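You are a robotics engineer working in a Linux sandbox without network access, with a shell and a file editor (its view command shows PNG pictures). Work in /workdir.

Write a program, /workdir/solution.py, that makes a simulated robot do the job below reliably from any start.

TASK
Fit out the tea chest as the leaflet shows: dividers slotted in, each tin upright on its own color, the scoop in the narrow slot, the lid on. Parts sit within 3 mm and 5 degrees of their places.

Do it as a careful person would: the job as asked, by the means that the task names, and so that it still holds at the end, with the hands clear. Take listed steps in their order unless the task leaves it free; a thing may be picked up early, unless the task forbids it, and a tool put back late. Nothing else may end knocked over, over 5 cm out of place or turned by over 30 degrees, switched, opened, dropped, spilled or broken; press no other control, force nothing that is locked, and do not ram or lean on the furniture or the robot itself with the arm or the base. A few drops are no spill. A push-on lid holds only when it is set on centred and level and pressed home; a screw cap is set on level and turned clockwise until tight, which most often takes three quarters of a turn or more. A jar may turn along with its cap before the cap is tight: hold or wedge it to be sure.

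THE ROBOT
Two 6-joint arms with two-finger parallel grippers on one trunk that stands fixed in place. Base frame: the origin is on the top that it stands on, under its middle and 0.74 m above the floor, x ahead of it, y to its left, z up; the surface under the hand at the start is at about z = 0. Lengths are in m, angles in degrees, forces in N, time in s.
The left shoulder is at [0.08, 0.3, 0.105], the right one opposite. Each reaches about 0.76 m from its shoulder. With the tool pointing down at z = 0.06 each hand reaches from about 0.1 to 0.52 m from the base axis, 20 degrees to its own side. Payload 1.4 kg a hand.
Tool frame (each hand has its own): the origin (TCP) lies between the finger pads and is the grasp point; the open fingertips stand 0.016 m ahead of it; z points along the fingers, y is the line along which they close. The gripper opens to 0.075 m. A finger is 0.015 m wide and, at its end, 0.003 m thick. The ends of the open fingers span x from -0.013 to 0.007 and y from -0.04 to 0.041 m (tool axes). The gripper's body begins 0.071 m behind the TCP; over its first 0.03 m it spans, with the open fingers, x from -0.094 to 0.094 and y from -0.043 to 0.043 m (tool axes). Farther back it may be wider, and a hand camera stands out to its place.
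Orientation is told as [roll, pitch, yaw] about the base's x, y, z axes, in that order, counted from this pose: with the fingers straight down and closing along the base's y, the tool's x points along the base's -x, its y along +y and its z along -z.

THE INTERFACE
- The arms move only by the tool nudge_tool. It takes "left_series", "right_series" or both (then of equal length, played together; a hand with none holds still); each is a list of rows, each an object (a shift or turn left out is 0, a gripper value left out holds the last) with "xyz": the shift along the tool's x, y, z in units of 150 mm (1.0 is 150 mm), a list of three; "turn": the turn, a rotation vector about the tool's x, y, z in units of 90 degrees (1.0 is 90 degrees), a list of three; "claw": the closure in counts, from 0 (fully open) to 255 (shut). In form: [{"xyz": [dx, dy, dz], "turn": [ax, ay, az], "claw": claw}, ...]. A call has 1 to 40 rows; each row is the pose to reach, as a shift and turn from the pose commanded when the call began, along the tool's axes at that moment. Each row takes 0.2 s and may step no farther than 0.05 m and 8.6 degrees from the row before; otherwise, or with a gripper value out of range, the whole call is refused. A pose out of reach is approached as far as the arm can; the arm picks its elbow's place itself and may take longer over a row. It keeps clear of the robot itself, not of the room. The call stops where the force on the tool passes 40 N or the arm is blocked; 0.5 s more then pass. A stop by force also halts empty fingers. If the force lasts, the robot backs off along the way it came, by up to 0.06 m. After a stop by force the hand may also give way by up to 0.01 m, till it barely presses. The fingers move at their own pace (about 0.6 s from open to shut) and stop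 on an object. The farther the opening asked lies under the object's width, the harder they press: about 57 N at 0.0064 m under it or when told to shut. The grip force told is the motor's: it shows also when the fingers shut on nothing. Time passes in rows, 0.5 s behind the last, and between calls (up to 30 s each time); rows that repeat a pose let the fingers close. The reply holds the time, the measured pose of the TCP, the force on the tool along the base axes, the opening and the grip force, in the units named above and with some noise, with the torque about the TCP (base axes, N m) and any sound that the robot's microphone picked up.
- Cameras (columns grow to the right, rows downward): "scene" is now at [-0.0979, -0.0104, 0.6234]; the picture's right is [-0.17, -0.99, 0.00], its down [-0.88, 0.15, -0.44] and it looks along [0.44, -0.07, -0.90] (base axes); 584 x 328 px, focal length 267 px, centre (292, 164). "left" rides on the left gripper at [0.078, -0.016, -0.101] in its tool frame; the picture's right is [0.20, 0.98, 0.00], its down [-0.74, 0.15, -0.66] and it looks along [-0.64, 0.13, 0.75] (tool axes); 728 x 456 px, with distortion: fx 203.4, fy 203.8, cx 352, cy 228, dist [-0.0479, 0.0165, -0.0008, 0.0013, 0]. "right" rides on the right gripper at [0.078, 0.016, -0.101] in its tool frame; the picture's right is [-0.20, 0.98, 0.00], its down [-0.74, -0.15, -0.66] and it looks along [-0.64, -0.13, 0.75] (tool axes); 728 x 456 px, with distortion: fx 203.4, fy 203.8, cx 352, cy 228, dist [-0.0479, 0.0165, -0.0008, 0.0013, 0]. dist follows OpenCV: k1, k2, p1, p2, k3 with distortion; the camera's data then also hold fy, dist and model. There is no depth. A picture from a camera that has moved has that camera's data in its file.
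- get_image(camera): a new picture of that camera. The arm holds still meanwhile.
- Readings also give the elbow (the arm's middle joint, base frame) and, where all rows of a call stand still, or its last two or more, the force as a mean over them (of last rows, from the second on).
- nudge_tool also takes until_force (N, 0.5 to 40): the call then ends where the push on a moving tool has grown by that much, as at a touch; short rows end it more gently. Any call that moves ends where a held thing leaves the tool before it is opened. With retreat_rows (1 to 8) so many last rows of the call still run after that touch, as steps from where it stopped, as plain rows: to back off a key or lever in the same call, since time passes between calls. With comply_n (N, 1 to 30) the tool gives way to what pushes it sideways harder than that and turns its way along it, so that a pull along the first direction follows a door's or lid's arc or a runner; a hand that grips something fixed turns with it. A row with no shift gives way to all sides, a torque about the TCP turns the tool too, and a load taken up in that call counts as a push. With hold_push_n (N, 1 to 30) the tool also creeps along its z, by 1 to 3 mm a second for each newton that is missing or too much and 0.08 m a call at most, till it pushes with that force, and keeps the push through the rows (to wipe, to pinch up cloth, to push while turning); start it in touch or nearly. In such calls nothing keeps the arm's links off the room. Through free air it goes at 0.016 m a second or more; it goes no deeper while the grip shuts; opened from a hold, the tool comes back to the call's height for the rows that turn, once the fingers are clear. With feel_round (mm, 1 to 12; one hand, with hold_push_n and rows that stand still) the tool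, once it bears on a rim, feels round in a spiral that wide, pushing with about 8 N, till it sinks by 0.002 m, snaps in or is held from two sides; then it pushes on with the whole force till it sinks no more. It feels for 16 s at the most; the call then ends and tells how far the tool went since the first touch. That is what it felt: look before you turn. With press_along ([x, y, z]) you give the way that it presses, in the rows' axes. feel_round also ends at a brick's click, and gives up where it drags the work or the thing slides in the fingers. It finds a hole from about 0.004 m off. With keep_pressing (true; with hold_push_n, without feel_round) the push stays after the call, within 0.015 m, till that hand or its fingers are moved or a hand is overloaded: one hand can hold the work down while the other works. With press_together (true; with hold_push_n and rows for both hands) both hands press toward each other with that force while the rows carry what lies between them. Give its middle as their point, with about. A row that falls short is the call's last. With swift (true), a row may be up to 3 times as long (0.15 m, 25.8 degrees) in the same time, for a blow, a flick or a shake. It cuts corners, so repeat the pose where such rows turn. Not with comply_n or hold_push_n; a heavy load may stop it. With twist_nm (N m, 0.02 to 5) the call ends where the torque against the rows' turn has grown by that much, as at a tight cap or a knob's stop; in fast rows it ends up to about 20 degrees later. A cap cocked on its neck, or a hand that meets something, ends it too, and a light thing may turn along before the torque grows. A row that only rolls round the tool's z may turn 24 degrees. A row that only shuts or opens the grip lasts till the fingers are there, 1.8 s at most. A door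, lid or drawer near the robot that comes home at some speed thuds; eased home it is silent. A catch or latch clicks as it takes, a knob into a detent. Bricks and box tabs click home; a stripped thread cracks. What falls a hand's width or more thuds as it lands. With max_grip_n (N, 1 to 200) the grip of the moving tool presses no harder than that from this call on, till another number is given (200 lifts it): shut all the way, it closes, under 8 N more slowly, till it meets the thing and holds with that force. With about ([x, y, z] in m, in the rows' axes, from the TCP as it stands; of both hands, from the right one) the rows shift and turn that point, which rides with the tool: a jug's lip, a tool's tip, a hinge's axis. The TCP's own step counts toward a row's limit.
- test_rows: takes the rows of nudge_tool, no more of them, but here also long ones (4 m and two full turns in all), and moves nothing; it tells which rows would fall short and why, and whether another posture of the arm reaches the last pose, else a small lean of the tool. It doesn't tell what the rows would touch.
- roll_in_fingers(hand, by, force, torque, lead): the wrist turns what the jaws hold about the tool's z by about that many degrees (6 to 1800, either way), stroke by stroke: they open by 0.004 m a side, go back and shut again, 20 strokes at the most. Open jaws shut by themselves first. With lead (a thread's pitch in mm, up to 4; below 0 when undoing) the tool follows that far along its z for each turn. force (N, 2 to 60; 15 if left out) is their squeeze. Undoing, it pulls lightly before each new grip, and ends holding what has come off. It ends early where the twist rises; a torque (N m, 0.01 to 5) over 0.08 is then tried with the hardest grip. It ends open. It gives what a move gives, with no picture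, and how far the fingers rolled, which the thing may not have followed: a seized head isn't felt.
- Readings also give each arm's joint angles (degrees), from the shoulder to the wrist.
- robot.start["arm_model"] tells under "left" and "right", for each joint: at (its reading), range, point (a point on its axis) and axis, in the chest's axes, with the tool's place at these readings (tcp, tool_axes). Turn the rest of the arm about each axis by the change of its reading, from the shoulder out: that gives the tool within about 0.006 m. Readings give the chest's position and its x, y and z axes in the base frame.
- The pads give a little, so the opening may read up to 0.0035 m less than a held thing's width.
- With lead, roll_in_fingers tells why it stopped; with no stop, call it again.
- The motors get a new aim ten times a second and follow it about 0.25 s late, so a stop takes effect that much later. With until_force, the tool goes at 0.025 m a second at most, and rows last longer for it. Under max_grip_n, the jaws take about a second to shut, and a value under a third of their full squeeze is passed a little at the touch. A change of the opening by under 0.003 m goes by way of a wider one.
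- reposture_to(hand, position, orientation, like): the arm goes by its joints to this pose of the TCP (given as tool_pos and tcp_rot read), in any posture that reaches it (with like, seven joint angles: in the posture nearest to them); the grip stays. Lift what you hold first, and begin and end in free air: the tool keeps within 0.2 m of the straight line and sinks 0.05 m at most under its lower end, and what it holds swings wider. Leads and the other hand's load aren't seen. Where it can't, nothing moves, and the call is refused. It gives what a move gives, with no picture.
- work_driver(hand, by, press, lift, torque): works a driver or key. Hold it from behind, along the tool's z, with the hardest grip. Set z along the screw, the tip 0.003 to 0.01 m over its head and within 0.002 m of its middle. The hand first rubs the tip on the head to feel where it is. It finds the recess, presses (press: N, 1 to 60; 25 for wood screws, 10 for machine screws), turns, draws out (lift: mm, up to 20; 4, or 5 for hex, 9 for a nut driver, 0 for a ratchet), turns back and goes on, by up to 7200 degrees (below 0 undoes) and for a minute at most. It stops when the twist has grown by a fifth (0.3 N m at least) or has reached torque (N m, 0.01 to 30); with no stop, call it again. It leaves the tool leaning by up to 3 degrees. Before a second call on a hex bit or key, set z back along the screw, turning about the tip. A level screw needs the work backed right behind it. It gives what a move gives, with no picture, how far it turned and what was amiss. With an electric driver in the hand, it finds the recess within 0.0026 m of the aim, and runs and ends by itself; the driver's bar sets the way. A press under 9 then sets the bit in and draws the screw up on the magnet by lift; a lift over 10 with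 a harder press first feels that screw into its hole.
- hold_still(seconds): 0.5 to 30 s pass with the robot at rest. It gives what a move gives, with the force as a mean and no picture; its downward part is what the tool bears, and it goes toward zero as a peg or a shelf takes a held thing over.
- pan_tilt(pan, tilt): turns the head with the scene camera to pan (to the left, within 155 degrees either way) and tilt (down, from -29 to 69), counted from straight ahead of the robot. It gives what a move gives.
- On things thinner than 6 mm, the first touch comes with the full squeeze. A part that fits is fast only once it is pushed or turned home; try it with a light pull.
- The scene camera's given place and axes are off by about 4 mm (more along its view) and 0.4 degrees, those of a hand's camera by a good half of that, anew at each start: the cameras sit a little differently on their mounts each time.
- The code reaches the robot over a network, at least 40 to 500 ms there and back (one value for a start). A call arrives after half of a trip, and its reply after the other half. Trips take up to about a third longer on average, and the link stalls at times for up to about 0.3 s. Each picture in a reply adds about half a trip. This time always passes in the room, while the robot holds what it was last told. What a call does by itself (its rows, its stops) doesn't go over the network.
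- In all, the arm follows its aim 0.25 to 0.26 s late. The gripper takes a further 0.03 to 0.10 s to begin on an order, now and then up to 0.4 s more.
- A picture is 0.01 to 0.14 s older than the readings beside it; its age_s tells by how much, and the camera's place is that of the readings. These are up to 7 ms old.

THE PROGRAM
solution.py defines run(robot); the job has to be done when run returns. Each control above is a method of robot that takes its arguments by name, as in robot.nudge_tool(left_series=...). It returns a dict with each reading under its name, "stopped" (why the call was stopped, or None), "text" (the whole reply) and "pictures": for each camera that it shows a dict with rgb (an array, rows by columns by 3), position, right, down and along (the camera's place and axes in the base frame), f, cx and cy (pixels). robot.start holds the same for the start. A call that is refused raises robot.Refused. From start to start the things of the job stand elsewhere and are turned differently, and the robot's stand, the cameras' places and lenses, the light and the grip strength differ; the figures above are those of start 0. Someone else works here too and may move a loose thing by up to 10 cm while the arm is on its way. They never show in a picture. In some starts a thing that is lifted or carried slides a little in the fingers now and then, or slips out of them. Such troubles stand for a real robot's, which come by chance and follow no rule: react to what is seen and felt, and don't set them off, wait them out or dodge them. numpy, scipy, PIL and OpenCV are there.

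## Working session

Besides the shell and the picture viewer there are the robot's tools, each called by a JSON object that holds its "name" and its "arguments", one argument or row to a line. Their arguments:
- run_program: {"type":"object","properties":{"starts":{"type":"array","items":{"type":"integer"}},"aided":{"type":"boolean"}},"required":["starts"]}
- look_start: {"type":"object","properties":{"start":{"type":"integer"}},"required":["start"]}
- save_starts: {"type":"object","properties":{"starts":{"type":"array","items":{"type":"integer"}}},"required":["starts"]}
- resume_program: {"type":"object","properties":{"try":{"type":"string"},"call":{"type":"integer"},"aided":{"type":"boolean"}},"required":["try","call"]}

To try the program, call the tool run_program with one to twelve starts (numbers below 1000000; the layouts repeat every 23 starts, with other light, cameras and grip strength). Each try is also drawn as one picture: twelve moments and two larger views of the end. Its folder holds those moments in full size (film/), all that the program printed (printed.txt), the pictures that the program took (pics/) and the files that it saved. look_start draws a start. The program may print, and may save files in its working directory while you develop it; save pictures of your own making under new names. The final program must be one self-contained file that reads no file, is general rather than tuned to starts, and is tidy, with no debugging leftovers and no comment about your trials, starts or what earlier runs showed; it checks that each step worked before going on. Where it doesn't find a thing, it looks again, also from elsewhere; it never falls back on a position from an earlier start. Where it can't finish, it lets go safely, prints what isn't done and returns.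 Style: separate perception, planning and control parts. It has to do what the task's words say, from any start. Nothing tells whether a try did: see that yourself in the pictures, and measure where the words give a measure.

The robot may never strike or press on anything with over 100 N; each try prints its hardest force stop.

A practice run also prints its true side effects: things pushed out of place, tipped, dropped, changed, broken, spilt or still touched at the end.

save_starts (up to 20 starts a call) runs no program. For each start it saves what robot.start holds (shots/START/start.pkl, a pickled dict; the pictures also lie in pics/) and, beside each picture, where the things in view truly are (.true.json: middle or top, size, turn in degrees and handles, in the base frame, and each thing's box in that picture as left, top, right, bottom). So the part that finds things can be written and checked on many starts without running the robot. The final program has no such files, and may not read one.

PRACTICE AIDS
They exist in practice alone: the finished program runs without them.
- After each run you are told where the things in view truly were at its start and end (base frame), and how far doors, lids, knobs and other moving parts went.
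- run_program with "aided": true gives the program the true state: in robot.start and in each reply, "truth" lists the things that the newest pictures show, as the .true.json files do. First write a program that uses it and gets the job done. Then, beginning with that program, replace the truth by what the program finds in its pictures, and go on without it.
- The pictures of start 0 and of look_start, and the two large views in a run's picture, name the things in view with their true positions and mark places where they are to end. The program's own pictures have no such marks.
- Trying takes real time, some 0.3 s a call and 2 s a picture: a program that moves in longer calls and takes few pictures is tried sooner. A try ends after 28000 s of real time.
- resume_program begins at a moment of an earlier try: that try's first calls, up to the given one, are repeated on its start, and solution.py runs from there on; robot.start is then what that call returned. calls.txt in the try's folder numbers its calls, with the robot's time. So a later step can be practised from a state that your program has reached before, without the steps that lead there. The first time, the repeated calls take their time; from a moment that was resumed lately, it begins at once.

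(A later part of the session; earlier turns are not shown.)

```bash
cd /workdir; cat src/2b_eyes.py
```

```text
TABLE_AREA = ((0.0, 0.72), (-0.78, 0.75))

# Ways in which a part may have moved in the fingers: along the tool's x and z, and in pitch.
SWINGS = [(0, 0, pitch) for pitch in (0, 3, -3, 7, -7, 12, -12, 18, -18, 25, -25, 33, -33, 42, -42)]
SLIDES = [(0, 0, 0), (0, 0.005, 0), (0, 0, 7), (0, 0, -7), (0.005, 0, 0), (-0.005, 0, 0), (0, -0.004, 0),
          (0, 0.005, 7), (0, 0.005, -7), (0, 0.01, 0), (0, 0, 14), (0, 0, -14)]
# How far a thing may be from its supposed pose if it stands on the table.
STANDING = [0.004, 0.004, 0.0001, 0.05 * DEG, 0.05 * DEG, 2 * DEG]
UPRIGHT = [0.006, 0.006, 0.0015, 0.4 * DEG, 0.4 * DEG, 2 * DEG]
FREELY = [0.006, 0.006, 0.006, 2 * DEG, 2 * DEG, 2 * DEG]
ROUGHLY = [0.004, 0.004, 0.0005, 0.2 * DEG, 0.2 * DEG, 4 * DEG]
# The reaches within which a thing is sought, one after another.
NEARBY, WIDELY = (0, 0.01), (0, 0.04, 0.13)
# Shifts that help a fit off edges which only look like the right ones.
STEPS = np.vstack([np.zeros(3), 0.007 * np.eye(3), -0.007 * np.eye(3), 0.014 * X, -0.014 * X])


def around(frame, reach):
    return [(middle - reach, middle + reach) for middle in frame[:2, 3]]


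def merit(fit):
    return fit.points * fit.support ** 2


def stood_up(frame, height):
    """The upright pose on the table that keeps a thing's point at that height in place."""
    return upright(*carry(frame, height * Z)[:2], 0, yaw_of(frame))


class Calibration:
    """A Kalman filter for the errors of an arm's joint readings (an offset each, and a sag that
    grows with the way from the home posture), and for the chest's x, y and yaw as that arm finds
    them.  It learns from things that stand level on the table, and from seeing the same chest out
    of different postures.  The readings give the tool's true place in the home posture, so the
    arm's foot is shifted to make up for the offsets there."""

    HOME = np.radians([0, 24.8, 73, 81.7, 0, 0])
    SAG, SAG_DOUBT = np.array([0, 0.018, 0.009, 0.009, 0, 0]), np.array([0, 0.016, 0.011, 0.02, 0, 0])
    DRIFT = np.diag(np.r_[np.radians([0.01, 0.04, 0.04, 0.1, 0.1, 0.04]), np.zeros(6), 0.0002, 0.0002, 0.05 * DEG] ** 2)

    def __init__(self, side):
        self.nominal, self.linkage = Linkage(side), Linkage(side)
        self.state = np.r_[np.zeros(6), self.SAG, np.zeros(3)]
        self.doubt = np.diag(np.r_[np.radians([0.7, 1, 1, 2, 2, 3.5]), self.SAG_DOUBT, 1, 1, 1] ** 2)

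    def joints(self, reading, state=None):
        state = self.state if state is None else state
        return reading + state[:6] + state[6:12] * (reading - self.HOME)

    def reading(self, joints):
        return self.HOME + (joints - self.HOME - self.state[:6]) / (1 + self.state[6:12])

    def shift(self, state):
        return (self.nominal.tool(self.HOME) - self.nominal.tool(self.HOME + state[:6]))[:3, 3]

    def expect_chest(self, frame, reach):
        self.state[12:] = *frame[:2, 3], yaw_of(frame)
        self.doubt[12:], self.doubt[:, 12:] = 0, 0
        self.doubt[12:, 12:] = np.diag(np.square([reach, reach, reach / 0.4]))

    def learn(self, reading, in_tool, errors):
        """Takes in a thing's pose in the tool frame.  The errors are those of its height and lean,
        and for the chest also those of its place and yaw."""
        def misfit(state):
            seen = shifted(self.nominal.tool(self.joints(reading, state)), self.shift(state)) @ in_tool
            yaw = yaw_of(upright(yaw=-state[14]) @ seen)
            return np.r_[seen[2, 3], seen[:2, 2], carry(seen, RIM * Z)[:2] - state[12:14], yaw][:len(noise)]

        noise = np.diag(np.repeat(errors, [1, 2, 2, 1][:len(errors)]) ** 2)
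        self.doubt += self.DRIFT
        for _ in range(2):
            now = misfit(self.state)
            slopes = np.array([misfit(self.state + 1e-4 * unit) - now for unit in np.eye(len(self.state))]).T / 1e-4
            spread = slopes @ self.doubt @ slopes.T + noise
            if now[3:] @ np.linalg.solve(spread[3:, 3:], now[3:]) < 18:
                gain = self.doubt @ slopes.T @ np.linalg.inv(spread)
                self.state = self.state - gain @ now
                self.doubt -= gain @ slopes @ self.doubt
                self.linkage.base = self.nominal.base + self.shift(self.state)
                self.linkage.limits = self.joints(self.nominal.limits)
                break
            self.expect_chest(self.linkage.tool(self.joints(reading)) @ in_tool, 0.1)


class Eyes:
    """Takes pictures, finds the things in them and keeps the workplace up to date."""

    def __init__(self, robot, arms, workplace):
        self.robot, self.arms, self.workplace = robot, arms, workplace
        self.mounts = {side: self.find_mount(arm) for side, arm in arms.items()}
        self.overview = None

    def picture(self, camera):
        return View(self.robot.get_image(camera=camera)["pictures"][camera])

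    def find_mount(self, arm):
        """Measures where the camera sits on the hand, by the open fingers in its picture."""
        view = View(self.robot.start["pictures"][arm.name])
        view.relative = np.log(view.relative)      # the fingers are dark
        fit = fit_shape(view, finger_shape(arm.side), arm.tool, [0.002] * 3 + [0.25 * DEG] * 3,
                        (8, 5, 3, 2, 1.5), view.pose)
        return inverse(fit.pose if fit.support > 0.5 else arm.tool) @ view.pose

    def block_robot(self, view, skip=None):
        bodies = [np.vstack([circle(0.042, z, 12) for z in (0, 0.03)]),
                  np.vstack([circle(0.018, z, 12) for z in (0, 0.42)])]
        for arm in self.arms.values():
            if arm is not skip:
                bodies += arm.linkage.bodies(arm.joints, arm.width)
            if arm.part is not None:
                bodies += arm.part.bodies(arm.tool @ arm.held)
        view.blocked = view.covered(bodies, 1)

    def scene_view(self, pan):
        self.robot.pan_tilt(pan=pan, tilt=57)
        view = self.picture("scene")
        self.block_robot(view)
        return view

    def hand_view(self, arm):
        view = self.picture(arm.name)
        view.pose = arm.tool @ self.mounts[arm.side]
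        view.block_hand(arm.tool, arm.width)
        if arm.part is not None:
            arm.part.pose = arm.tool @ arm.held
        return view

    def is_held(self, thing):
        return any(thing is arm.part for arm in self.arms.values())

    # ---- finding things roughly

    def sightings(self, view, thing, area=TABLE_AREA, step=0.003, count=1, blocked=None):
        """The best scores of a thing's pattern, with their poses, where no other thing stands."""
        taken = [(other.pose, other.blocks) for other in self.workplace.others(thing)
                 if other not in thing.contents and not self.is_held(other)]
        return scan(view, thing.pattern, area, step, thing.yaws, count, blocked, taken)

    def best_sighting(self, view, thing):
        """Searches the whole table.  The edges of the thing's shape add to the score of its pattern.
        Places near its last one count for more, and those that were tried in vain for less."""
        def weighed(shape, score, frame):
            if score > 0.4:
                score += 0.6 * fit_shape(view, shape, frame, ROUGHLY, (3, 2, 1.5)).support
            if thing.measured is not None and gap_between(frame, thing.measured)[0] < 0.13:
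                score += 0.15
            tries = sum(gap_between(frame, place)[0] < 0.03 for place in thing.refuted)
            return score - 0.2 * min(tries, 2), frame

        forms = [thing, FallenTin(thing)] if isinstance(thing, Tin) and thing.refuted else [thing]
        return max((weighed(form.shape, *sighting) for form in forms
                    for sighting in self.sightings(view, form, count=4 + 4 * len(thing.refuted))),
                   key=lambda sighting: sighting[0])

    def find_leaflets(self, view):
        avoid = []
        for _ in range(3):
            leaflet = Leaflet()
            score, leaflet.pose = scan(view, leaflet.pattern, ((0.3, 0.65), (-1.0, 1.1)), 0.005, leaflet.yaws,
                                       1, taken=avoid)[0]
            if score > 0.35:
                self.workplace.leaflets.append(leaflet)
                avoid.append((leaflet.pose, np.array([block(box(-0.4, 0.4, -0.42, 0.42, 0, 0.1))])))

    def keep_overview(self, view):
        """Keeps a scene picture, with the known things marked, to tell where the table is bare."""
        view.blocked = view.covered([thing.outline(thing.pose) for thing in self.workplace.others()], 4)
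        self.overview = view

    def is_bare(self, points):
        view = self.overview
        spots = np.rint(view.pixels(points[view.shows(points)])).astype(int)
        return (view.likeness("table")[spots[:, 1], spots[:, 0]] < 0.4).sum() < 0.2 * len(points)

    def check_neighbours(self, view, thing):
        """Looks whether the loose things near a thing still stand where they did."""
        for other in self.workplace.others(thing):
            near = np.linalg.norm(other.pose[:2, 3] - thing.pose[:2, 3]) < 0.25
            if near and not self.is_held(other) and self.workplace.holder(other) is other \
                    and not isinstance(other, Leaflet):
                score, frame = self.sightings(view, other, around(other.pose, 0.12))[0]
                if score > other.likely and gap_between(frame, other.pose)[0] > 0.007:
                    other.move_to(other.alike(frame))

    # ---- measuring them

    def hiding(self, view, thing):
        """The pixels in which a thing may be hidden by others, apart from what stands in it."""
        eye, holder, bodies = view.pose[:3, 3], self.workplace.holder(thing), []
        for other in self.workplace.others(thing):
            nearer = np.linalg.norm(other.pose[:2, 3] - eye[:2]) < np.linalg.norm(thing.pose[:2, 3] - eye[:2])
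            if other is holder or other in holder.contents:
                if isinstance(other, Tin) and thing is not holder and (nearer or not isinstance(thing, Tin)):
                    bodies.append(carry(other.pose, Tin.upper_part))
            elif self.is_held(other) or nearer:
                bodies += other.bodies(other.pose)
        return view.covered(bodies, 3)

    def in_sight(self, arm, tool, thing):
        """How much of a thing's landmarks the camera would see past the hand and its load."""
        view = View(self.robot.start["pictures"][arm.name])
        view.pose = tool @ self.mounts[arm.side]
        view.block_hand(tool, arm.width)
        view.blocked = view.covered(arm.part.bodies(tool @ arm.held), 3)
        return view.shows(carry(thing.pose, thing.landmarks.edges[:, :3])).mean()

    def by_landmarks(self, view, thing, guess):
        return fit_shape(view, thing.landmarks, guess, FREELY, (16, 10, 6, 4, 2.5, 1.5),
                         blocked=self.hiding(view, thing))

    def measure(self, view, thing, reach):
        """The best fit of a thing's shape, within a reach of the place where it is thought to be."""
        blocked, shape = self.hiding(view, thing), thing.shape
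        tins = [carry(seat, Tin.upper_part) for part, seat in thing.contents.items() if isinstance(part, Tin)]

        def best_fit(guesses):
            return max((fit_shape(view, shape, guess, UPRIGHT if isinstance(thing, Divider) else FREELY,
                                  blocked=blocked | view.covered([carry(guess, tin) for tin in tins], 3))
                        for guess in guesses), key=merit)

        if not reach:
            return best_fit([thing.pose])
        sightings = self.sightings(view, thing, around(thing.pose, reach), 0.002, 5, blocked)
        guesses = [thing.pose] + [frame for score, frame in sightings if score > 0.5 * thing.likely]
        if thing.landmarks:
            guesses += [self.by_landmarks(view, thing, guess).pose for guess in guesses]
        fit = best_fit(guesses + [thing.pose @ upright(*step) for step in STEPS[1:]])
        for others in ([upright(), *thing.lookalikes], [upright()]):
            fit = best_fit([fit.pose @ other @ upright(*step) for step in STEPS for other in others])
        return fit._replace(pose=thing.alike(fit.pose))

    def measure_nearby(self, view, thing):
        return max((self.measure(view, thing, reach) for reach in NEARBY), key=merit)

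    def survey(self, arm, view):
        """Notes the chest's pose with respect to the hand.  A lid on it tells that pose instead."""
        chest, lid = self.workplace.chest, self.workplace.lid
        if lid in chest.contents:
            fit = self.measure_nearby(view, lid)
            if fit.support < 0.35:
                raise Lost(lid)
            seen = fit.pose @ inverse(chest.contents[lid] @ lid.offset)
        else:
            seen, lid.tries = self.locate(arm, view, chest), 0
        arm.survey = arm.reading, inverse(arm.tool) @ seen

    def locate(self, arm, view, thing, reaches=WIDELY):
        """Measures a thing that stands on the table, and with it the arm's errors.  Gives the
        thing's pose as seen, which is exact with respect to the hand.  A thing that is only sought
        nearby has just been measured, so a new place has to fit clearly better."""
        fit, doubt = Fit(thing.pose, 0, 0), 1.4 if reaches == NEARBY else 1
        for reach in reaches:
            option = self.measure(view, thing, reach)
            fit = option if merit(option) > doubt * merit(fit) else fit
            distance, angle = gap_between(fit.pose, thing.pose)
            if fit.support > (0.6 if distance < 0.003 else 0.7):
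                break
        enough = 0.38 if distance < 0.005 and angle < 10 * DEG else thing.enough
        if fit.support < enough or fit.points < 20 or lean_of(fit.pose) > 9 * DEG:
            raise Lost(thing)
        in_tool = inverse(arm.tool) @ fit.pose
        arm.calibration.learn(arm.reading, in_tool, thing.errors)
        view.pose = arm.tool @ self.mounts[arm.side]
        if arm.part is not None:
            arm.part.pose = arm.tool @ arm.held
        seen = arm.tool @ in_tool
        thing.move_to(stood_up(seen, thing.top))
        thing.measured, thing.refuted = thing.pose, []
        if thing.slim:
            thing.pose = seen = fit_shape(view, thing.shape, thing.pose, STANDING,
                                          blocked=self.hiding(view, thing)).pose
            e = inverse(seen) @ arm.tool @ in_tool  #DBG
            print("      free vs standing", (e[:3, 3] * 1000).round(1), np.degrees(turn_of(e)).round(1))  #DBG
        return seen

    def has_fallen(self, arm, view, tin):
        """Looks whether a tin lies on its side, and if so notes where."""
        tin.fallen = FallenTin(tin)
        try:
            self.locate(arm, view, tin.fallen, WIDELY[1:])
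        except Lost:
            tin.fallen = None
        return tin.fallen is not None

    def locate_within(self, view, part, holder, seen):
        """Measures a part that stands in the chest or the rest, which was seen at a pose."""
        guess = seen @ inverse(holder.pose) @ part.pose
        fit = fit_shape(view, part.shape, guess, part.leeway, (4, 2.5, 1.5, 1.5), blocked=self.hiding(view, part),
                        walls=(seen, holder.shape.solids))
        view.items.append((part.shape, inverse(view.pose) @ fit.pose))  #DBG
        e = inverse(seen @ holder.contents[part]) @ fit.pose  #DBG
        print(f"    [{view.name}] {part.name} within sup {fit.support:.2f} n {fit.points}", (e[:3, 3] * 1000).round(2), np.degrees(turn_of(e)).round(1))  #DBG
        return fit

    def check_tins(self, view, seen):
        """Measures the tins that show well in the chest, as the fingers may have pushed them aside."""
        chest = self.workplace.chest
        for tin in chest.tins:
            fit = self.locate_within(view, tin, chest, seen)
            if fit.support > 0.6 and fit.points > 30:
                tin.offset = inverse(seen @ chest.contents[tin]) @ fit.pose
        chest.move_to(chest.pose)

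    def locate_part(self, arm, view, part, reaches=WIDELY):
        """Measures a part wherever it stands.  Gives its pose and that of its holder, as seen."""
        holder = self.workplace.holder(part)
        if holder is part:
            return (self.locate(arm, view, part, reaches),) * 2
        if isinstance(part, Lid):
            frame = holder.pose if arm.survey is None else arm.surveyed_chest
            fit = self.measure_nearby(view, part)
        else:
            frame = self.locate(arm, view, holder, reaches)
            fit = self.locate_within(view, part, holder, frame)
        if fit.support < 0.35:
            raise Lost(part)
        part.offset, part.refuted = inverse(frame @ holder.contents[part]) @ fit.pose, []
        holder.move_to(holder.pose)
        return fit.pose, frame

    def locate_held(self, arm, view):
        """Looks whether the part has swung between the pads or slid along them, and if so
        measures it anew.  It takes clearer signs to believe in a slide."""
        part, chest = arm.part, self.workplace.chest
        before, pads = arm.tool @ arm.held, arm.tool @ pose(position=0.006 * Z)
        walls = None if chest.pose is None else (chest.pose, chest.walls)

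        def best_fit(give, starts):
            return max((fit_shape(view, part.shape, before, give, (4, 2.5, 1.5, 1.5), pads,
                                  np.array([x, 0, z, 0, pitch * DEG, 0]), walls=walls)
                        for x, z, pitch in starts), key=merit)

        fit = fit_shape(view, part.shape, before, 0.05 * part.give, (1.5,), pads, walls=walls)
        tries = 1 if fit.support > 0.7 else 12 if fit.support > 0.35 else None
        options = [(best_fit(part.give * [0.08, 1, 0.08, 1, 1, 1], SWINGS[:tries]), 1),
                   (best_fit(part.give, SLIDES[:tries]), 1.6)]
        print(f"    [{view.name}] held {fit.support:.2f} n {fit.points}", *[f"| {o.support:.2f} n {o.points} {((inverse(pads) @ o.pose @ inverse(before) @ pads)[:3, 3] * 1000).round(1)} {np.degrees(turn_of(inverse(pads) @ o.pose @ inverse(before) @ pads)).round(1)}" for o, _ in options])  #DBG
        for option, doubt in options:
            if option.points > fit.points + 9 * doubt and option.support > fit.support + 0.1 * doubt \
                    and view.apart(part.shape, fit.pose, option.pose) > part.jitter * doubt:
                fit, arm.held = option, inverse(arm.tool) @ option.pose
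                print("     MOVED", doubt)  #DBG
        free = options[-1][0]
        if free.support > max(0.45, fit.support - 0.05):
            arm.held = blend(arm.held, inverse(arm.tool) @ free.pose, part.trust)
        part.pose = arm.tool @ arm.held
        return fit.support > 0.25
```

```bash
cd /workdir; cat src/3_planning.py
```

```text
# ======================================================================================
# Planning
# ======================================================================================

CLEAR_HEIGHT = 0.077      # over all loose things, wherever they stand
RELEASE = 0.004       # the fingers open by this much to let go in the chest
AWKWARD = 2.0      # the cost of a move from which a better one is sought
# Of ways round obstacles: how much higher, arched by how many degrees, and how much farther out.
DETOURS = [(0, 0, 0), (0.025, 0, 0), (0.05, 0, 0), (0.05, 8, 0), (0.08, 0, 0), (0.08, 10, 0), (0.12, 10, 0),
           (0.12, 22, 0), (0.16, 30, 0), (0.005, 0, 0.035), (0.035, 0, 0.04), (0.01, 0, 0.07), (0.05, 0, 0.09)]

Leg = namedtuple("Leg", "side start end")
Grasp = namedtuple("Grasp", "cost tool")


class Linkage:
    """Kinematics of the left (side 1) or right (side -1) arm.  Its joints are the swing, the
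    shoulder, the elbow, and the wrist's pitch, yaw and roll; arrays hold one posture a row."""

    UPPER, FORE, CRANK, LINK = 0.264, 0.25224, 13.76 * DEG, 0.074
    TIP = np.array([0.044, 0, 0.1664])

    def __init__(self, side):
        self.side = side
        self.base = np.array([0.06, 0.3 * side, 0.105])
        self.limits = np.radians([[-135, -80, 28, -88, -88, -118], [135, 110, 165, 88, 88, 118]])
        self.parked = self.aloft(128 * DEG * side)
        self.barred = []      # postures beyond which the robot wouldn't go

    @staticmethod
    def aloft(swing):
        """A posture in which the arm can swing over everything on the table."""
        return np.r_[swing, np.radians([24, 54, 72, 0, 0])]

    def skeleton(self, joints):
        """The places of shoulder, elbow, wrist and the hand's root."""
        swing, shoulder, elbow, pitch = joints.T[:4, :, None]
        out = np.cos(swing) * X + np.sin(swing) * Y
        places = [self.base + 0.02 * out]
        for length, angle in ((self.UPPER, shoulder), (self.FORE, shoulder + elbow - self.CRANK),
                              (self.LINK, shoulder + elbow + pitch)):
            places.append(places[-1] + length * (np.sin(angle) * out + np.cos(angle) * Z))
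        return places

    def tools(self, joints):
        wrist = np.column_stack([joints[:, 1:4].sum(1), joints[:, 4:]])
        rotation = (Rotation.from_euler("z", joints[:, :1]) * Rotation.from_euler("YXZ", wrist)).as_matrix()
        tools = np.tile(np.eye(4), (len(joints), 1, 1))
        tools[:, :3, :3] = rotation
        tools[:, :3, 3] = self.skeleton(joints)[3] + rotation @ self.TIP
        return tools

    def postures(self, tools):
        root = tools[:, :3, 3] - tools[:, :3, :3] @ self.TIP - self.base
        swing = np.arctan2(root[:, 1], root[:, 0])
        wrist = turn(-swing[:, None] * Z) @ tools[:, :3, :3]
        slope = np.arctan2(wrist[:, 0, 2], wrist[:, 2, 2]) % (2 * np.pi)
        out = np.hypot(root[:, 0], root[:, 1]) - 0.02 - self.LINK * np.sin(slope)
        up = root[:, 2] - self.LINK * np.cos(slope)
        bend = np.arccos(np.clip((out ** 2 + up ** 2 - self.UPPER ** 2 - self.FORE ** 2)
                                 / (2 * self.UPPER * self.FORE), -1, 1))
        shoulder = np.arctan2(out, up) - np.arctan2(self.FORE * np.sin(bend),
                                                    self.UPPER + self.FORE * np.cos(bend))
        elbow = bend + self.CRANK
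        return np.column_stack([swing, shoulder, elbow, slope - shoulder - elbow,
                                -np.arcsin(np.clip(wrist[:, 1, 2], -1, 1)),
                                np.arctan2(wrist[:, 1, 0], wrist[:, 1, 1])])

    def tool(self, joints):
        return self.tools(joints[None])[0]

    def posture(self, tool):
        return self.postures(tool[None])[0]

    def bodies(self, joints, opening):
        """The corner points of convex bodies that enclose the arm."""
        places = [self.base - 0.06 * Z] + [place[0] for place in self.skeleton(joints[None])]
        ball = np.vstack([circle(0.044, 0, 8), circle(0.03, 0.034, 6), circle(0.03, -0.034, 6)])
        hand = finger_pieces(opening) + [corners(solid) for solid in (HAND_BODY, HAND_MOTOR, HAND_CAMERA)]
        return ([np.vstack([a + ball, b + ball]) for a, b in zip(places, places[1:])]
                + [carry(self.tool(joints), points) for points in hand])

    def leeway(self, joints):
        """How far the joints stay from the ends of their ranges."""
        return np.minimum(joints - self.limits[0], self.limits[1] - joints).min(-1)

    def raised(self, joints, height, outward=0.0):
        """The posture with the tool that much higher and farther out, pitched outward if it has to be."""
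        axis = np.sin(joints[0]) * X - np.cos(joints[0]) * Y
        tools = np.tile(shifted(self.tool(joints), height * Z + outward * np.cross(Z, axis)), (20, 1, 1))
        tools[:, :3, :3] = turn(np.arange(20)[:, None] * 3 * DEG * axis) @ tools[:, :3, :3]
        options = self.postures(tools)
        fine = self.leeway(options) > min(5 * DEG, self.leeway(joints) - DEG)
        return options[fine.argmax()] if fine.any() else joints - [0, height / 0.5, 0, 0, 0, 0]


def distance_to(obstacles, points):
    """How far points are from the nearest block (up to 0.1).  An obstacle is a pose with blocks."""
    flat = points.reshape(-1, 3)
    result = np.full(len(flat), 0.1)
    for frame, blocks in obstacles:
        local = carry(inverse(frame), flat)
        near = np.flatnonzero(((local > (blocks[:, :3] - blocks[:, 3:6]).min(0) - 0.07)
                               & (local < (blocks[:, :3] + blocks[:, 3:6]).max(0) + 0.07)).all(1))
        excess = np.abs(local[near, None] - blocks[:, :3]) - blocks[:, 3:6]
        flank = excess[..., :2] + blocks[:, 6:]
        flank = np.linalg.norm(np.maximum(flank, 0), axis=-1) + np.minimum(flank.max(-1), 0) - blocks[:, 6]
        gap = np.hypot(np.maximum(flank, 0), np.maximum(excess[..., 2], 0))
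        gap += np.minimum(np.maximum(flank, excess[..., 2]), 0)
        result[near] = np.minimum(result[near], gap.min(1))
    return result.reshape(points.shape[:-1])


def spread_over(tools, points):
    """Points of the tool frame at each of several tool poses."""
    return points @ tools[:, :3, :3].transpose(0, 2, 1) + tools[:, None, :3, 3]


def distance_to_line(start, end, points):
    """For each row, how near its points come to the line between its two ends."""
    way, points = (end - start)[:, None], points - start[:, None]
    shares = np.clip((points * way).sum(2) / (way * way).sum(2), 0, 1)
    return np.linalg.norm(points - shares[..., None] * way, axis=2).min(1)


def clearances(linkage, joints, opening, obstacles, load=None):
    """For each posture, the free room round the fingers and round the rest of the arm.  A load
    (points in the tool frame) counts with the fingers."""
    tools, obstacles = linkage.tools(joints), obstacles + TRUNK
    shoulder, elbow, wrist, root = linkage.skeleton(joints)
    fingers, body = spread_over(tools, finger_points(opening)), spread_over(tools, HAND_POINTS)
    forearm = np.stack([*np.linspace(elbow, wrist, 9), root], 1)
    rooms = [distance_to(obstacles, body).min(1), body[..., 2].min(1) - 0.02,
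             distance_to(obstacles, forearm).min(1) - ARM_RADIUS,
             distance_to_line(shoulder, elbow, body) - ARM_RADIUS,
             3 * (distance_to_line(shoulder, elbow, fingers) - KEEP_OFF),
             3 * distance_to(KEEP_OUT, np.hstack([fingers, body])).min(1)]
    if load is not None:
        fingers = np.hstack([fingers, spread_over(tools, load)])
    return distance_to(obstacles, fingers).min(1), np.min(rooms, 0)


def grasp_options(linkage, frame, turns, grips, opening, rise, obstacles):
    """For each grip, the cheapest way to hold a part at a pose and to come and go from above.
    The part looks the same after each of the turns.  A way that can't be taken costs infinity."""
    tools = np.array([frame @ upright(yaw=yaw) for yaw in turns])[:, None] @ grips
    low = tools.reshape(-1, 4, 4)
    high = low.copy()
    high[:, 2, 3] += rise
    joints = linkage.postures(np.vstack([low, high])).reshape(2, -1, 6)
    leeway = linkage.leeway(joints).min(0)
    cost = np.full(len(low), np.inf)
    fine = np.flatnonzero(leeway > 2.5 * DEG)
    if len(fine):
        fingers, body = (room.reshape(2, -1).min(0) for room in
                         clearances(linkage, joints[:, fine].reshape(-1, 6), opening, obstacles))
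        cost[fine] = np.where((fingers < -0.0015) | (body < 0.003), np.inf,
                              4 * ramp(leeway[fine], 11 * DEG, 2.5 * DEG) ** 2
                              + 6 * ramp(fingers, 0.008, 0) ** 2 + 5 * ramp(body, 0.03, 0) ** 2
                              + 0.1 * joints[0, fine, 5] ** 2 + 0.5 * joints[0, fine, 4] ** 2
                              + ramp(joints[0, fine, 2], 60 * DEG, 30 * DEG))
    for posture in linkage.barred:
        cost += 4 * ramp(np.abs(joints - posture).max(2).min(0), 14 * DEG, 4 * DEG)
    cost = cost.reshape(len(turns), len(grips))
    return [Grasp(cost[best, i], tools[best, i]) for i, best in enumerate(cost.argmin(0))]


def thinned(items, count):
    return items[::max(1, len(items) // count)]


class Planner:
    """Chooses arms, grips and paths among the things of a workplace."""

    def __init__(self, workplace, linkages, is_bare):
        self.workplace, self.linkages, self.is_bare = workplace, linkages, is_bare

    def is_hemmed_in(self, part):
        return part in self.workplace.chest.contents and isinstance(part, (Tin, Scoop))

    def opening(self, part):
        """How wide the fingers come to a part where it now stands."""
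        return part.width + RELEASE if self.is_hemmed_in(part) else part.opening

    def table_options(self, side, part, frame, grips, turns=None):
        """The ways to take a part from, or set it down at, a place."""
        return grasp_options(self.linkages[side], frame, turns or part.turns, grips,
                             self.opening(part), part.rise, self.workplace.obstacles(part))

    def seat_options(self, side, part, grips):
        """The ways to set a part into its place in the chest.  A hand that leans far has a poor view,
        and a divider needs leeway to be slanted."""
        linkage, rise = self.linkages[side], part.depth + 0.012
        options = grasp_options(linkage, self.workplace.chest.pose @ part.seat, part.turns, grips,
                                part.width + RELEASE, rise, self.workplace.obstacles(part))
        costs, tools = map(np.array, zip(*options))
        costs += 6 * ramp(-np.arcsin(tools[:, 2, 0]), 16 * DEG, 36 * DEG)
        if isinstance(part, Divider):
            slanted = upright(z=rise) @ tools @ pose(turn(0.01 / part.half_length * Y))
            costs += 2.5 * ramp(linkage.leeway(linkage.postures(slanted)), 16 * DEG, 0)
        return [Grasp(*option) for option in zip(costs, tools)]

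    def righting_options(self, side, fallen, grips):
        """The ways to stand a fallen tin up on the table."""
        options = [self.table_options(side, fallen.tin, spot, inverse(LYING) @ grips)
                   for spot in thinned(self.free_spots(fallen.tin), 15)]
        return [min(column, key=lambda option: option.cost) for column in zip(*options)]

    def free_spots(self, part, left_end=0.2):
        """Places where a part can be set down, the roomiest first."""
        obstacles, spots = self.workplace.obstacles(part) + TRUNK, []
        for x, y, _ in grid(np.arange(0.12, 0.47, 0.04), np.arange(-0.42, left_end, 0.04), [0]):
            for yaw in [0] if isinstance(part, Tin) else np.radians(range(0, 360 // len(part.turns), 30)):
                outline = part.outline(upright(x, y, 0, yaw))
                room = distance_to(obstacles, outline).min()
                if room > 0.02 and self.is_bare(outline * [1, 1, 0]):
                    spots.append((min(room, 0.05) - 0.03 * np.hypot(x - 0.28, y), upright(x, y, 0, yaw)))
        return [spot for _, spot in sorted(spots, key=lambda entry: -entry[0])]

    @staticmethod
    def best_leg(costs, starts, ends):
        """The least cost of a move between two sets of options, with its arm and both tool poses."""
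        cost, side, i = min((starts[side][i].cost + ends[side][i].cost + costs[i], side, i)
                            for side in starts for i in range(len(costs)))
        return cost, side, starts[side][i].tool, ends[side][i].tool

    def next_leg(self, part, holder=None, held=None):
        """The next move of a part, which the arm on one side may already hold: to the chest (its
        end is then None), or first to a tool pose over the table, to be taken anew from there."""
        finish = self.righting_options if isinstance(part, FallenTin) else self.seat_options
        if holder is None:
            grips, costs = part.grips, part.grip_costs
            starts = {side: self.table_options(side, part, part.pose, grips) for side in self.linkages}
        else:
            grips, costs, starts = inverse(held)[None], [0], {holder: [Grasp(0, None)]}
        ends = {side: finish(side, part, part.grips) for side in self.linkages}
        least, side, start, _ = self.best_leg(costs, starts,
                                              ends if holder is None else {holder: finish(holder, part, grips)})
        leg = Leg(side, start, None)
        floor = min(option.cost for options in ends.values() for option in options) + part.relay_cost
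        if least > floor + (AWKWARD if holder is None else 2 * AWKWARD):
            for spot in thinned(self.free_spots(part), 60):
                first, side, start, end = self.best_leg(costs, starts, {
                    side: self.table_options(side, part, spot, grips) for side in starts})
                if first + floor < least:
                    here = {side: self.table_options(side, part, spot, part.grips) for side in self.linkages}
                    cost = first + self.best_leg(part.grip_costs, here, ends)[0] + part.relay_cost
                    if cost < least:
                        least, leg = cost, Leg(side, start, end)
                    if least < floor + AWKWARD:
                        break
        print("  plan", part.name, leg.side, "relay" if leg.end is not None else "", round(least, 2))  #DBG
        if not np.isfinite(least):
            raise Setback(f"no arm can bring the {part.name} to its place")
        return leg

    def resting_place(self, side, part, held):
        """A tool pose at which a held part can be left on the table."""
        spots = self.free_spots(part, max(0.2, self.workplace.left_end - 0.05))
        best = min((self.table_options(side, part, spot, inverse(held)[None])[0] for spot in spots),
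                   key=lambda option: option.cost, default=Grasp(np.inf, None))
        if not np.isfinite(best.cost):
            raise Setback(f"there is no room to set the {part.name} down")
        return best.tool

    def is_clear(self, side, joints, opening, load=None, skip=None):
        linkage = self.linkages[side]
        room = clearances(linkage, joints[None], opening, self.workplace.obstacles(skip), load)
        return linkage.leeway(joints) > 2 * DEG and np.min(room) > 0.012

    def detours(self, linkage, start, goal):
        """Chains of postures from start to goal, each with its cost: ever higher, more arched or farther
        from the arm's foot, with the swing keeping pace with the other joints, leading them or trailing them."""
        for height, arch, outward in DETOURS:
            a, b = (linkage.raised(end, height, outward * (end[1] < 0)) if height else end for end in (start, goal))
            for swings in ((0.25, 0.75), (0.9, 1.0), (0.0, 0.1))[:3 if height > 0.03 else 1]:
                between = a + np.column_stack([swings, np.outer([0.25, 0.75], np.ones(5))]) * (b - a)
                between[:, 1] -= arch * DEG
                yield 0.01 * (height + outward) + 0.0001 * arch, [start, a, *between, b, goal]

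    def path(self, side, start, goal, opening, load=None, skip=None):
        """Postures that lead from start to goal, no higher than it takes to stay clear."""
        linkage, obstacles = self.linkages[side], self.workplace.obstacles(skip)
        if linkage.leeway(goal) < -2 * DEG:
            raise Setback("a place is out of the arm's reach")
        low = np.vstack([finger_points(opening)[:16], HAND_POINTS, np.zeros((0, 3)) if load is None else load])
        options = []
        tried = []  #DBG
        for cost, chain in self.detours(linkage, start, goal):
            joints = paced(linkage, chain, 0.012)
            tools = linkage.tools(joints)
            room = np.minimum(*clearances(linkage, joints, opening, obstacles, load))
            heights = spread_over(tools, low)[..., 2].min(1)
            wanted_room, wanted_height = 0.022, CLEAR_HEIGHT
            for end in (0, -1):
                way = tools[:, :3, 3] - tools[end, :3, 3]
                wanted_room = np.minimum(wanted_room, room[end] - 0.002 + 0.3 * np.linalg.norm(way, axis=1))
                wanted_height = np.minimum(wanted_height, heights[end] - 0.008 + 2 * np.hypot(*way.T[:2]))
            lack = max(0, (wanted_room - room).max(), 0.2 * (wanted_height - heights).max())
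            lack += linkage.leeway(joints).min() < 0 or joints[:, 1].min() < min(-35 * DEG, start[1], goal[1])
            options.append((lack + cost, joints))
            tried.append(round(lack * 1000))  #DBG
            if not lack:
                break
        print("  path merit", tried, np.degrees(start).round(), np.degrees(goal).round()) if lack else None  #DBG
        return min(options, key=lambda option: option[0])[1]


def paced(linkage, postures, stride):
    """Postures along a chain of postures, a stride apart or less, that start and end gently."""
    postures = np.asarray(postures)
    marks = np.linspace(0, len(postures) - 1, max(80, 4 * len(postures)))
    dense = np.column_stack([np.interp(marks, np.arange(len(postures)), joint) for joint in postures.T])
    travel = np.linalg.norm(np.diff(linkage.tools(dense)[:, :3, 3], axis=0), axis=1) / stride
    change = np.diff(dense, axis=0)
    turning = np.abs(np.column_stack([change[:, 0], change[:, 1:4].sum(1), change[:, 4:]])).sum(1) / (8 * DEG)
    effort = np.r_[0, np.cumsum(np.max([travel, turning, np.abs(change).max(1) / (8 * DEG)], 0) + 1e-9)]
    steps = np.r_[0, 0.5, np.ones(max(0, int(np.ceil(effort[-1] - 1)))), 0.5]
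    shares = np.cumsum(steps) / steps.sum()
    return np.column_stack([np.interp(shares * effort[-1], effort, joint) for joint in dense.T])
```

```bash
cd /workdir; cat src/4_control.py
```

```text
# ======================================================================================
# Control
# ======================================================================================


class Setback(Exception):
    """A step didn't go as it should."""


class Lost(Setback):
    """A thing isn't where it was thought to be."""

    def __init__(self, thing):
        super().__init__(f"the {thing.name} isn't where it was")
        self.thing = thing


class BadGrip(Setback):
    """The part in the hand had better be taken anew."""


class Arm:
    """Moves one arm.  Its aim runs ahead of its readings by a lag, which friction causes."""

    FRICTION = np.radians([0.1, 0.25, 0.2, 0.33, 0.42, 0.46])
    SLACK = np.radians([0.9, 1.2, 1.0, 1.6, 1.6, 2.2])
    STIFFNESS = np.array([80, 80, 80, 12, 10, 10])
    OPEN = 0.075

    def __init__(self, robot, side):
        self.robot, self.side, self.name = robot, side, "left" if side > 0 else "right"
        self.calibration = Calibration(side)
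        self.nominal, self.linkage = self.calibration.nominal, self.calibration.linkage
        self.lag, self.heading = np.zeros(6), np.ones(6)
        self.part = self.held = None      # what it holds, and that part's pose in the tool frame
        self.survey = None      # readings, and the chest's pose in the tool frame at them
        self.note(robot.start)
        self.aim, self.aim_known = self.reading, False

    @property
    def joints(self):
        return self.calibration.joints(self.reading)

    @property
    def intended(self):
        """The pose that the present aim stands for."""
        return self.linkage.tool(self.calibration.joints(self.aim - self.lag))

    @property
    def tool(self):
        return self.linkage.tool(self.joints)

    @property
    def surveyed_chest(self):
        """Near the posture of the survey, this is exact with respect to the hand."""
        reading, in_tool = self.survey
        return self.linkage.tool(self.calibration.joints(reading)) @ in_tool

    @property
    def load(self):
        """Points on what it holds, in the tool frame."""
        return None if self.part is None else self.part.outline(self.held)

    @property
    def is_empty(self):
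        return self.part is None or self.width < self.part.width - 0.004

    def note(self, reply):
        rotation = Rotation.from_euler("xyz", reply[self.name + "_tcp_rot"], degrees=True).as_matrix()
        self.reading = self.nominal.posture(pose(rotation @ TOOL_DOWN, reply[self.name + "_tool_pos"]))
        self.width = reply[self.name + "_width"]

    def regain_aim(self):
        """Steps count from the arm's aim.  At first and after a stop, that is set in absolute terms."""
        if self.aim_known:
            return
        joints = self.nominal.raised(self.reading, 0.01)
        tool = self.nominal.tool(joints)
        angles = Rotation.from_matrix(tool[:3, :3] @ TOOL_DOWN).as_euler("xyz", degrees=True)
        try:
            self.note(self.robot.reposture_to(hand=self.name, position=tool[:3, 3].tolist(),
                                              orientation=angles.tolist()))
            self.aim = joints
        except self.robot.Refused:
            self.aim = self.reading
        self.aim_known, self.lag = True, self.heading * self.FRICTION

    def send(self, aims, opening=None, **options):
        """Runs through aims for the joints, one a row."""
        if self.nominal.leeway(np.array(aims)).min() < -4 * DEG:
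            self.linkage.barred.append(self.joints)
            raise BadGrip(f"a place is out of the {self.name} arm's reach")
        for first in range(0, len(aims), 40):
            chunk = np.clip(aims[first:first + 40], self.nominal.limits[0] + DEG, self.nominal.limits[1] - DEG)
            print("   CLIPPED", np.degrees(np.abs(chunk - aims[first:first + 40]).max(0)).round(1)) if np.abs(chunk - aims[first:first + 40]).max() > 0.5 * DEG else None  #DBG
            steps = inverse(self.nominal.tool(self.aim)) @ self.nominal.tools(chunk)
            rows = [{"xyz": (step[:3, 3] / 0.15).tolist(), "turn": (turn_of(step) / (90 * DEG)).tolist()}
                    for step in steps]
            if opening is not None:
                rows[0]["claw"] = int(np.clip(round(255 * (1 - opening / self.OPEN)), 0, 255))
            try:
                reply = self.robot.nudge_tool(**{self.name + "_series": rows}, **options)
            except self.robot.Refused as refusal:
                raise Setback(f"a move of the {self.name} arm was refused: {refusal}") from refusal
            self.note(reply)
            self.aim = chunk[-1]
            if reply["stopped"] or "out of reach" in reply["text"]:
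                self.aim, self.aim_known, self.lag = self.reading, False, np.zeros(6)
                if not reply["stopped"]:
                    self.linkage.barred.append(self.joints)
                if "until_force" not in options or not reply["stopped"]:
                    raise Setback(f"the {self.name} arm was stopped: {reply['stopped'] or 'out of reach'}")
                print("   touch:", reply["stopped"])  #DBG
                break
        if self.part is not None and self.is_empty:
            raise Setback(f"the {self.part.name} slipped out")

    def aim_for(self, joints):
        return self.calibration.reading(joints) + self.lag

    def set_fingers(self, opening):
        self.send([self.aim] * 2, opening)

    def head(self, heading):
        """Shifts the lag of the joints that turn back, to help them over their friction."""
        self.lag = self.lag + (heading - self.heading) * self.FRICTION
        self.heading = heading

    def follow(self, path, opening=None):
        """Goes along postures in free air, and closes in on the last."""
        self.lag = self.heading * self.FRICTION
        self.close_in(self.linkage.tool(path[-1]), path[1:-1], opening, 0.75)

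    def close_in(self, goal, lead=(), opening=None, learning=0.4):
        """Comes down to a pose with each joint from the same side as before, so that friction
        and play leave the same error each time, and that error is allowed for."""
        self.regain_aim()
        joints = self.linkage.posture(goal)
        rise = self.linkage.raised(joints, 0.008) - joints
        self.head(np.where([0, 1, 1, 1, 0, 0] * rise > 0, -1, 1))
        aim, back = self.aim_for(joints), -self.heading * np.maximum(np.abs(rise), self.SLACK)
        rows = paced(self.linkage, [self.aim, *[self.aim_for(row) + back for row in lead], aim + back],
                     0.03 if self.part else 0.042)[1:]
        self.send([*rows, *[aim + share * back for share in (1, 0.5, 0.2, 0, 0, 0)]], opening)
        self.lag = self.lag + learning * (self.aim - self.reading - self.lag)

    def glide(self, *goals, stride=0.008, **options):
        """Goes straight from pose to pose."""
        aims = []
        for start, goal in zip((self.intended, *goals), goals):
            line = np.array([blend(start, goal, share) for share in np.linspace(0, 1, 9)])
            joints = paced(self.linkage, self.linkage.postures(line), stride)
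            for before, after in zip(joints, joints[1:]):
                self.head(np.where(np.abs(after - before) > 0.04 * DEG, np.sign(after - before), self.heading))
                aims.append(self.aim_for(after))
        self.send(aims + aims[-1:], **options)

    def weave(self, goals, pushes, point):
        """Runs through poses that go to and fro, which frees the joints of their lag.  At each, a
        point of the tool also pushes with a force on whatever holds it back."""
        self.lag, self.heading = np.zeros(6), np.zeros(6)
        aims = []
        for joints, push in zip(self.linkage.postures(np.array(goals)), pushes):
            places = spread_over(self.linkage.tools(joints + 1e-4 * np.eye(7, 6)), point[None])[:, 0]
            aims.append(self.aim_for(joints) + (places[:6] - places[6]) @ push / 1e-4 / self.STIFFNESS)
        self.send(aims)

    def rise(self, height):
        """Goes straight up, as far as the wrist lets it."""
        self.glide(self.linkage.tool(self.linkage.raised(self.joints, height)))


class Fitting:
    """Steers the part in a hand into its seat, by that hand's camera.  Heights count from the seat."""

    ATTEMPTS, HOVER = 5, 0.0012
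    FIRST_STEP, SLACK = 0.008, 0.004      # how far it goes in at first, and by how much it may seem to fall short

    def __init__(self, arm, eyes, chest, seat):
        self.arm, self.eyes, self.chest, self.seat, self.part = arm, eyes, chest, seat, arm.part
        self.seen = chest.pose
        outline = self.part.outline(upright())
        self.foot = outline[outline[:, 2] < 0.001]

    def check_grip(self):
        view = self.eyes.hand_view(self.arm)
        if not self.eyes.locate_held(self.arm, view):
            raise BadGrip(f"the {self.part.name} can't be seen in the fingers")
        return view

    def look(self):
        self.seen = self.eyes.locate(self.arm, self.check_grip(), self.chest)

    def glance(self):
        """Looks while the part is in the chest.  What is hidden then is taken to be as it was."""
        view = self.eyes.hand_view(self.arm)
        self.eyes.locate_held(self.arm, view)
        try:
            self.seen = self.eyes.locate(self.arm, view, self.chest, NEARBY)
        except Lost:
            self.seen = self.chest.pose
            print("   blind")  #DBG

    def report(self, tag, height):  #DBG
        e = inverse(self.seen @ shifted(self.seat, height * Z)) @ self.arm.tool @ self.arm.held  #DBG
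        print("  ", tag, (e[:3, 3] * 1000).round(2), np.degrees(turn_of(e)).round(2), "top", round((self.errors()[:, 2].max() - height) * 1000, 1), "chest", (self.chest.pose[:2, 3] * 1000).round(1), round(yaw_of(self.chest.pose) / DEG, 1))  #DBG

    def goal(self, height):
        return self.seen @ shifted(self.seat, height * Z) @ inverse(self.arm.held)

    def offset(self):
        """The part's pose, counted from its seat."""
        return inverse(self.seen @ self.seat) @ self.arm.tool @ self.arm.held

    def errors(self):
        """How far the points of the part's foot are from their places, along the part's axes."""
        return carry(self.offset(), self.foot) - self.foot

    def has_sunk(self, height):
        self.glance()
        self.report("sink %.0f" % (height * 1000), height)  #DBG
        return self.errors()[:, 2].max() < height + self.SLACK

    def line_up(self, goal):
        """Comes to a pose over the mouth; goal gives that pose by what was seen last."""
        for _ in range(5):
            self.arm.close_in(goal())
            self.look()
            self.report("line", self.part.depth + 0.006)  #DBG
            if stray(carry(self.arm.held, self.foot), self.arm.tool, goal()) < self.part.play:
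                break

    def enter(self, attempt):
        self.line_up(lambda: self.goal(self.part.depth + 0.006))
        return self.sink(self.part.depth - self.FIRST_STEP, 0.002)

    def sink(self, height, stride=0.004):
        self.arm.glide(self.goal(height), stride=stride, until_force=20)
        return self.has_sunk(height)

    def go_down(self):
        """Lowers the part to just above the floor, and shifts it to the middle of its seat.  It is let
        go there, as a last move down would take it off the middle again."""
        if not self.sink(self.HOVER):
            return False
        for _ in range(8):
            error = self.offset()[:3, 3] - self.HOVER * Z
            if np.linalg.norm(error[:2]) < 0.0012 and error[2] < 0.0012:
                break
            self.arm.glide(shifted(self.arm.intended, -0.7 * (self.seen @ self.seat)[:3, :3] @ error), stride=0.002)
            self.glance()
            self.report("centre", self.HOVER)  #DBG
        return True

    def lift_out(self):
        """Levels the part where it is, so that it can't jam, and draws it out."""
        self.arm.glide(self.goal(self.errors()[:, 2].max()), self.goal(self.part.depth + 0.016), stride=0.004)
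        self.look()

    def insert(self):
        self.arm.close_in(self.goal(self.part.depth + 0.022))
        self.look()
        for attempt in range(self.ATTEMPTS):
            if self.enter(attempt) and self.go_down():
                return
            self.lift_out()
        raise BadGrip(f"the {self.part.name} doesn't go in")


class ScoopFitting(Fitting):
    """In the shade of the slot, the scoop's handle tells little of its slant."""

    FIRST_STEP, SLACK = 0.018, 0.011


class DividerFitting(Fitting):
    """The joints stick and slip by more than the play of a groove, so the grooves have to guide.
    The near end dips into the chest and feels along the wall for its groove.  While it stays
    pressed in there, the far end comes down and wags till it drops into its own."""

    ATTEMPTS = 9
    DIP, LIFT, BACK, PUSH = 0.0075, 0.013, 0.007, 1.35
    WAGS = [(0.003, -0.0055, 0.009), (0.002, -0.0075, 0.009), (0.003, -0.006, 0.012)]      # from, to, how wide

    way = upright()      # turns the near end of the divider to its x axis

    def slanted(self, near, far, along=0.0, across=0.0, wag=0.0):
        """The tool's pose with the divider's ends at two heights over the rim."""
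        half = self.part.half_length
        slant = turn(wag / (2 * half) * Z) @ turn(np.arcsin((far - near) / (2 * half)) * Y)
        return (self.seen @ self.seat @ self.way @ pose(slant, [half + along, across, self.part.depth + near])
                @ upright(-half) @ self.way @ inverse(self.arm.held))

    def poised(self):
        return self.slanted(0.006, 0.024, -self.BACK)

    def choose_ends(self, attempt):
        """The wrist yields best at the camera's side, so that end is mostly left to be the far one."""
        yaws = (np.pi, 0) if (self.arm.held[0, 0] > 0) == (attempt % 3 < 2) else (0, np.pi)
        for yaw in yaws:
            self.way = upright(yaw=yaw)
            if self.arm.linkage.leeway(self.arm.linkage.posture(self.poised())) > 2 * DEG:
                print("   END", "REV" if (self.arm.held @ self.way)[0, 0] < 0 else "cam", round(self.arm.linkage.leeway(self.arm.linkage.posture(self.poised())) / DEG), "pitch", round(np.arcsin(self.arm.held[0, 2]) / DEG, 1))  #DBG
                return
        raise BadGrip(f"the {self.part.name} can't be slanted over the chest")

    def feel(self, stages, cycles):
        """Weaves through stages: a share of the time, the first three arguments of slanted, the
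        amplitudes of the other two, and the push toward the near end.  Tells how far both ends
        then are from their places at the rim."""
        shares = np.linspace(0, 1, 41)[1:]
        steps = np.column_stack([np.interp(shares, np.array(stages)[:, 0], column)
                                 for column in np.array(stages).T[1:]])
        steps[:, 3:5] *= np.sin(2 * np.pi * cycles * shares)[:, None]
        ends = np.outer([1, -1], self.part.half_length * X)
        self.arm.weave([self.slanted(*step[:5]) for step in steps],
                       steps[:, 5:] * (self.seen @ self.seat @ self.way)[:3, 0],
                       carry(self.arm.held @ self.way, ends[0]))
        self.glance()
        print("   ends", *((carry(self.way @ self.offset() @ self.way, ends) - ends - self.part.depth * Z) * 1000).round(1), "roll", round(turn_of(self.offset())[0] / DEG, 1), "chest", (self.chest.pose[:2, 3] * 1000).round(1))  #DBG
        return carry(self.way @ self.offset() @ self.way, ends) - ends - self.part.depth * Z

    @staticmethod
    def is_in(end):
        return end[2] < (-0.002 if abs(end[1]) < 0.0016 else -0.0035)

    def enter(self, attempt):
        dip, lift, back, push = -self.DIP, self.LIFT, -self.BACK, self.PUSH
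        sweep = min(0.008 + 0.001 * attempt, 0.012)
        self.choose_ends(attempt)
        self.line_up(self.poised)
        near, far = self.feel([(0.0, 0.006, 0.024, back, 0, 0, 0), (0.15, dip, lift, back, 0, 0, 0),
                               (0.33, dip, lift, 0, 0.004, 0, 0.4 * push), (0.8, dip, lift, 0, sweep, 0, push),
                               (0.95, dip, lift, 0, 0, 0, push)], 4 * (-1) ** attempt)
        if abs(near[1]) > 0.002 or near[0] > 0.003 or near[2] > -0.003:
            return False
        dip, sag = dip + 0.7 * (dip - near[2]), 0.7 * (lift - far[2])
        for high, low, wag in self.WAGS:
            near, far = self.feel([(0.0, dip, far[2] + sag, 0, 0, 0, push), (0.1, dip, high + sag, 0, 0, wag, push),
                                   (0.85, dip, low + sag, 0, 0, wag, push), (1.0, dip, low + sag, 0, 0, 0, push)],
                                  3 * (-1) ** attempt)
            if abs(near[1]) > 0.002 or self.is_in(far):
                break
        return self.is_in(near) and self.is_in(far)

    def go_down(self):
        if not (self.sink(0.012) and self.sink(0.002)):
            return False
        self.arm.glide(shifted(self.arm.intended, -(self.offset()[2, 3] + 0.001) * Z), stride=0.002)
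        return True


class LidFitting(Fitting):
    """The lid hides the chest from the hand's camera, so it is set on by touch: one corner dips
    outside the chest's lip and is drawn against it, and then the lid is laid flat."""

    POISED = (0.02, 0.006, 4)      # height, shift toward that corner, and tilt in degrees
    STAGES = [(0.0095, 0.006, 4), (0.0095, -0.0055, 4.5), (0.002, -0.0055, 0), (-0.003, -0.002, 0)]

    def look(self):
        self.check_grip()
        self.seen = self.arm.surveyed_chest

    def dipped(self, corner, height, outward, tilt):
        dip = pose(turn(tilt * DEG * np.cross(Z, corner)), self.seat[:3, 3] + height * Z + outward * corner)
        return self.seen @ dip @ pose(self.seat[:3, :3]) @ inverse(self.arm.held)

    def choose_corner(self):
        """Of the corners that the arm can dip with ease, each is tried in turn."""
        linkage, ways = self.arm.linkage, [turn(yaw * DEG * Z) @ X for yaw in (45, 225, 135, 315)]
        leeways = [linkage.leeway(linkage.posture(self.dipped(way, *self.POISED))) for way in ways]
        easy = [way for way, leeway in zip(ways, leeways) if leeway >= min(10 * DEG, max(leeways))]
        print("   corners", np.degrees(leeways).round())  #DBG
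        return easy[self.part.tries % len(easy)]

    def insert(self):
        self.arm.close_in(self.goal(self.part.depth + 0.012))
        self.look()
        corner = self.choose_corner()
        for _ in range(2):
            self.arm.close_in(self.dipped(corner, *self.POISED))
        self.look()
        self.report("hover", 0.02)  #DBG
        if self.offset()[2, 3] > self.POISED[0] + 0.006:
            raise BadGrip("the lid doesn't go over the tins")
        for stage in self.STAGES:
            self.arm.glide(self.dipped(corner, *stage), stride=0.002)
            self.report("stage", 0)  #DBG
```

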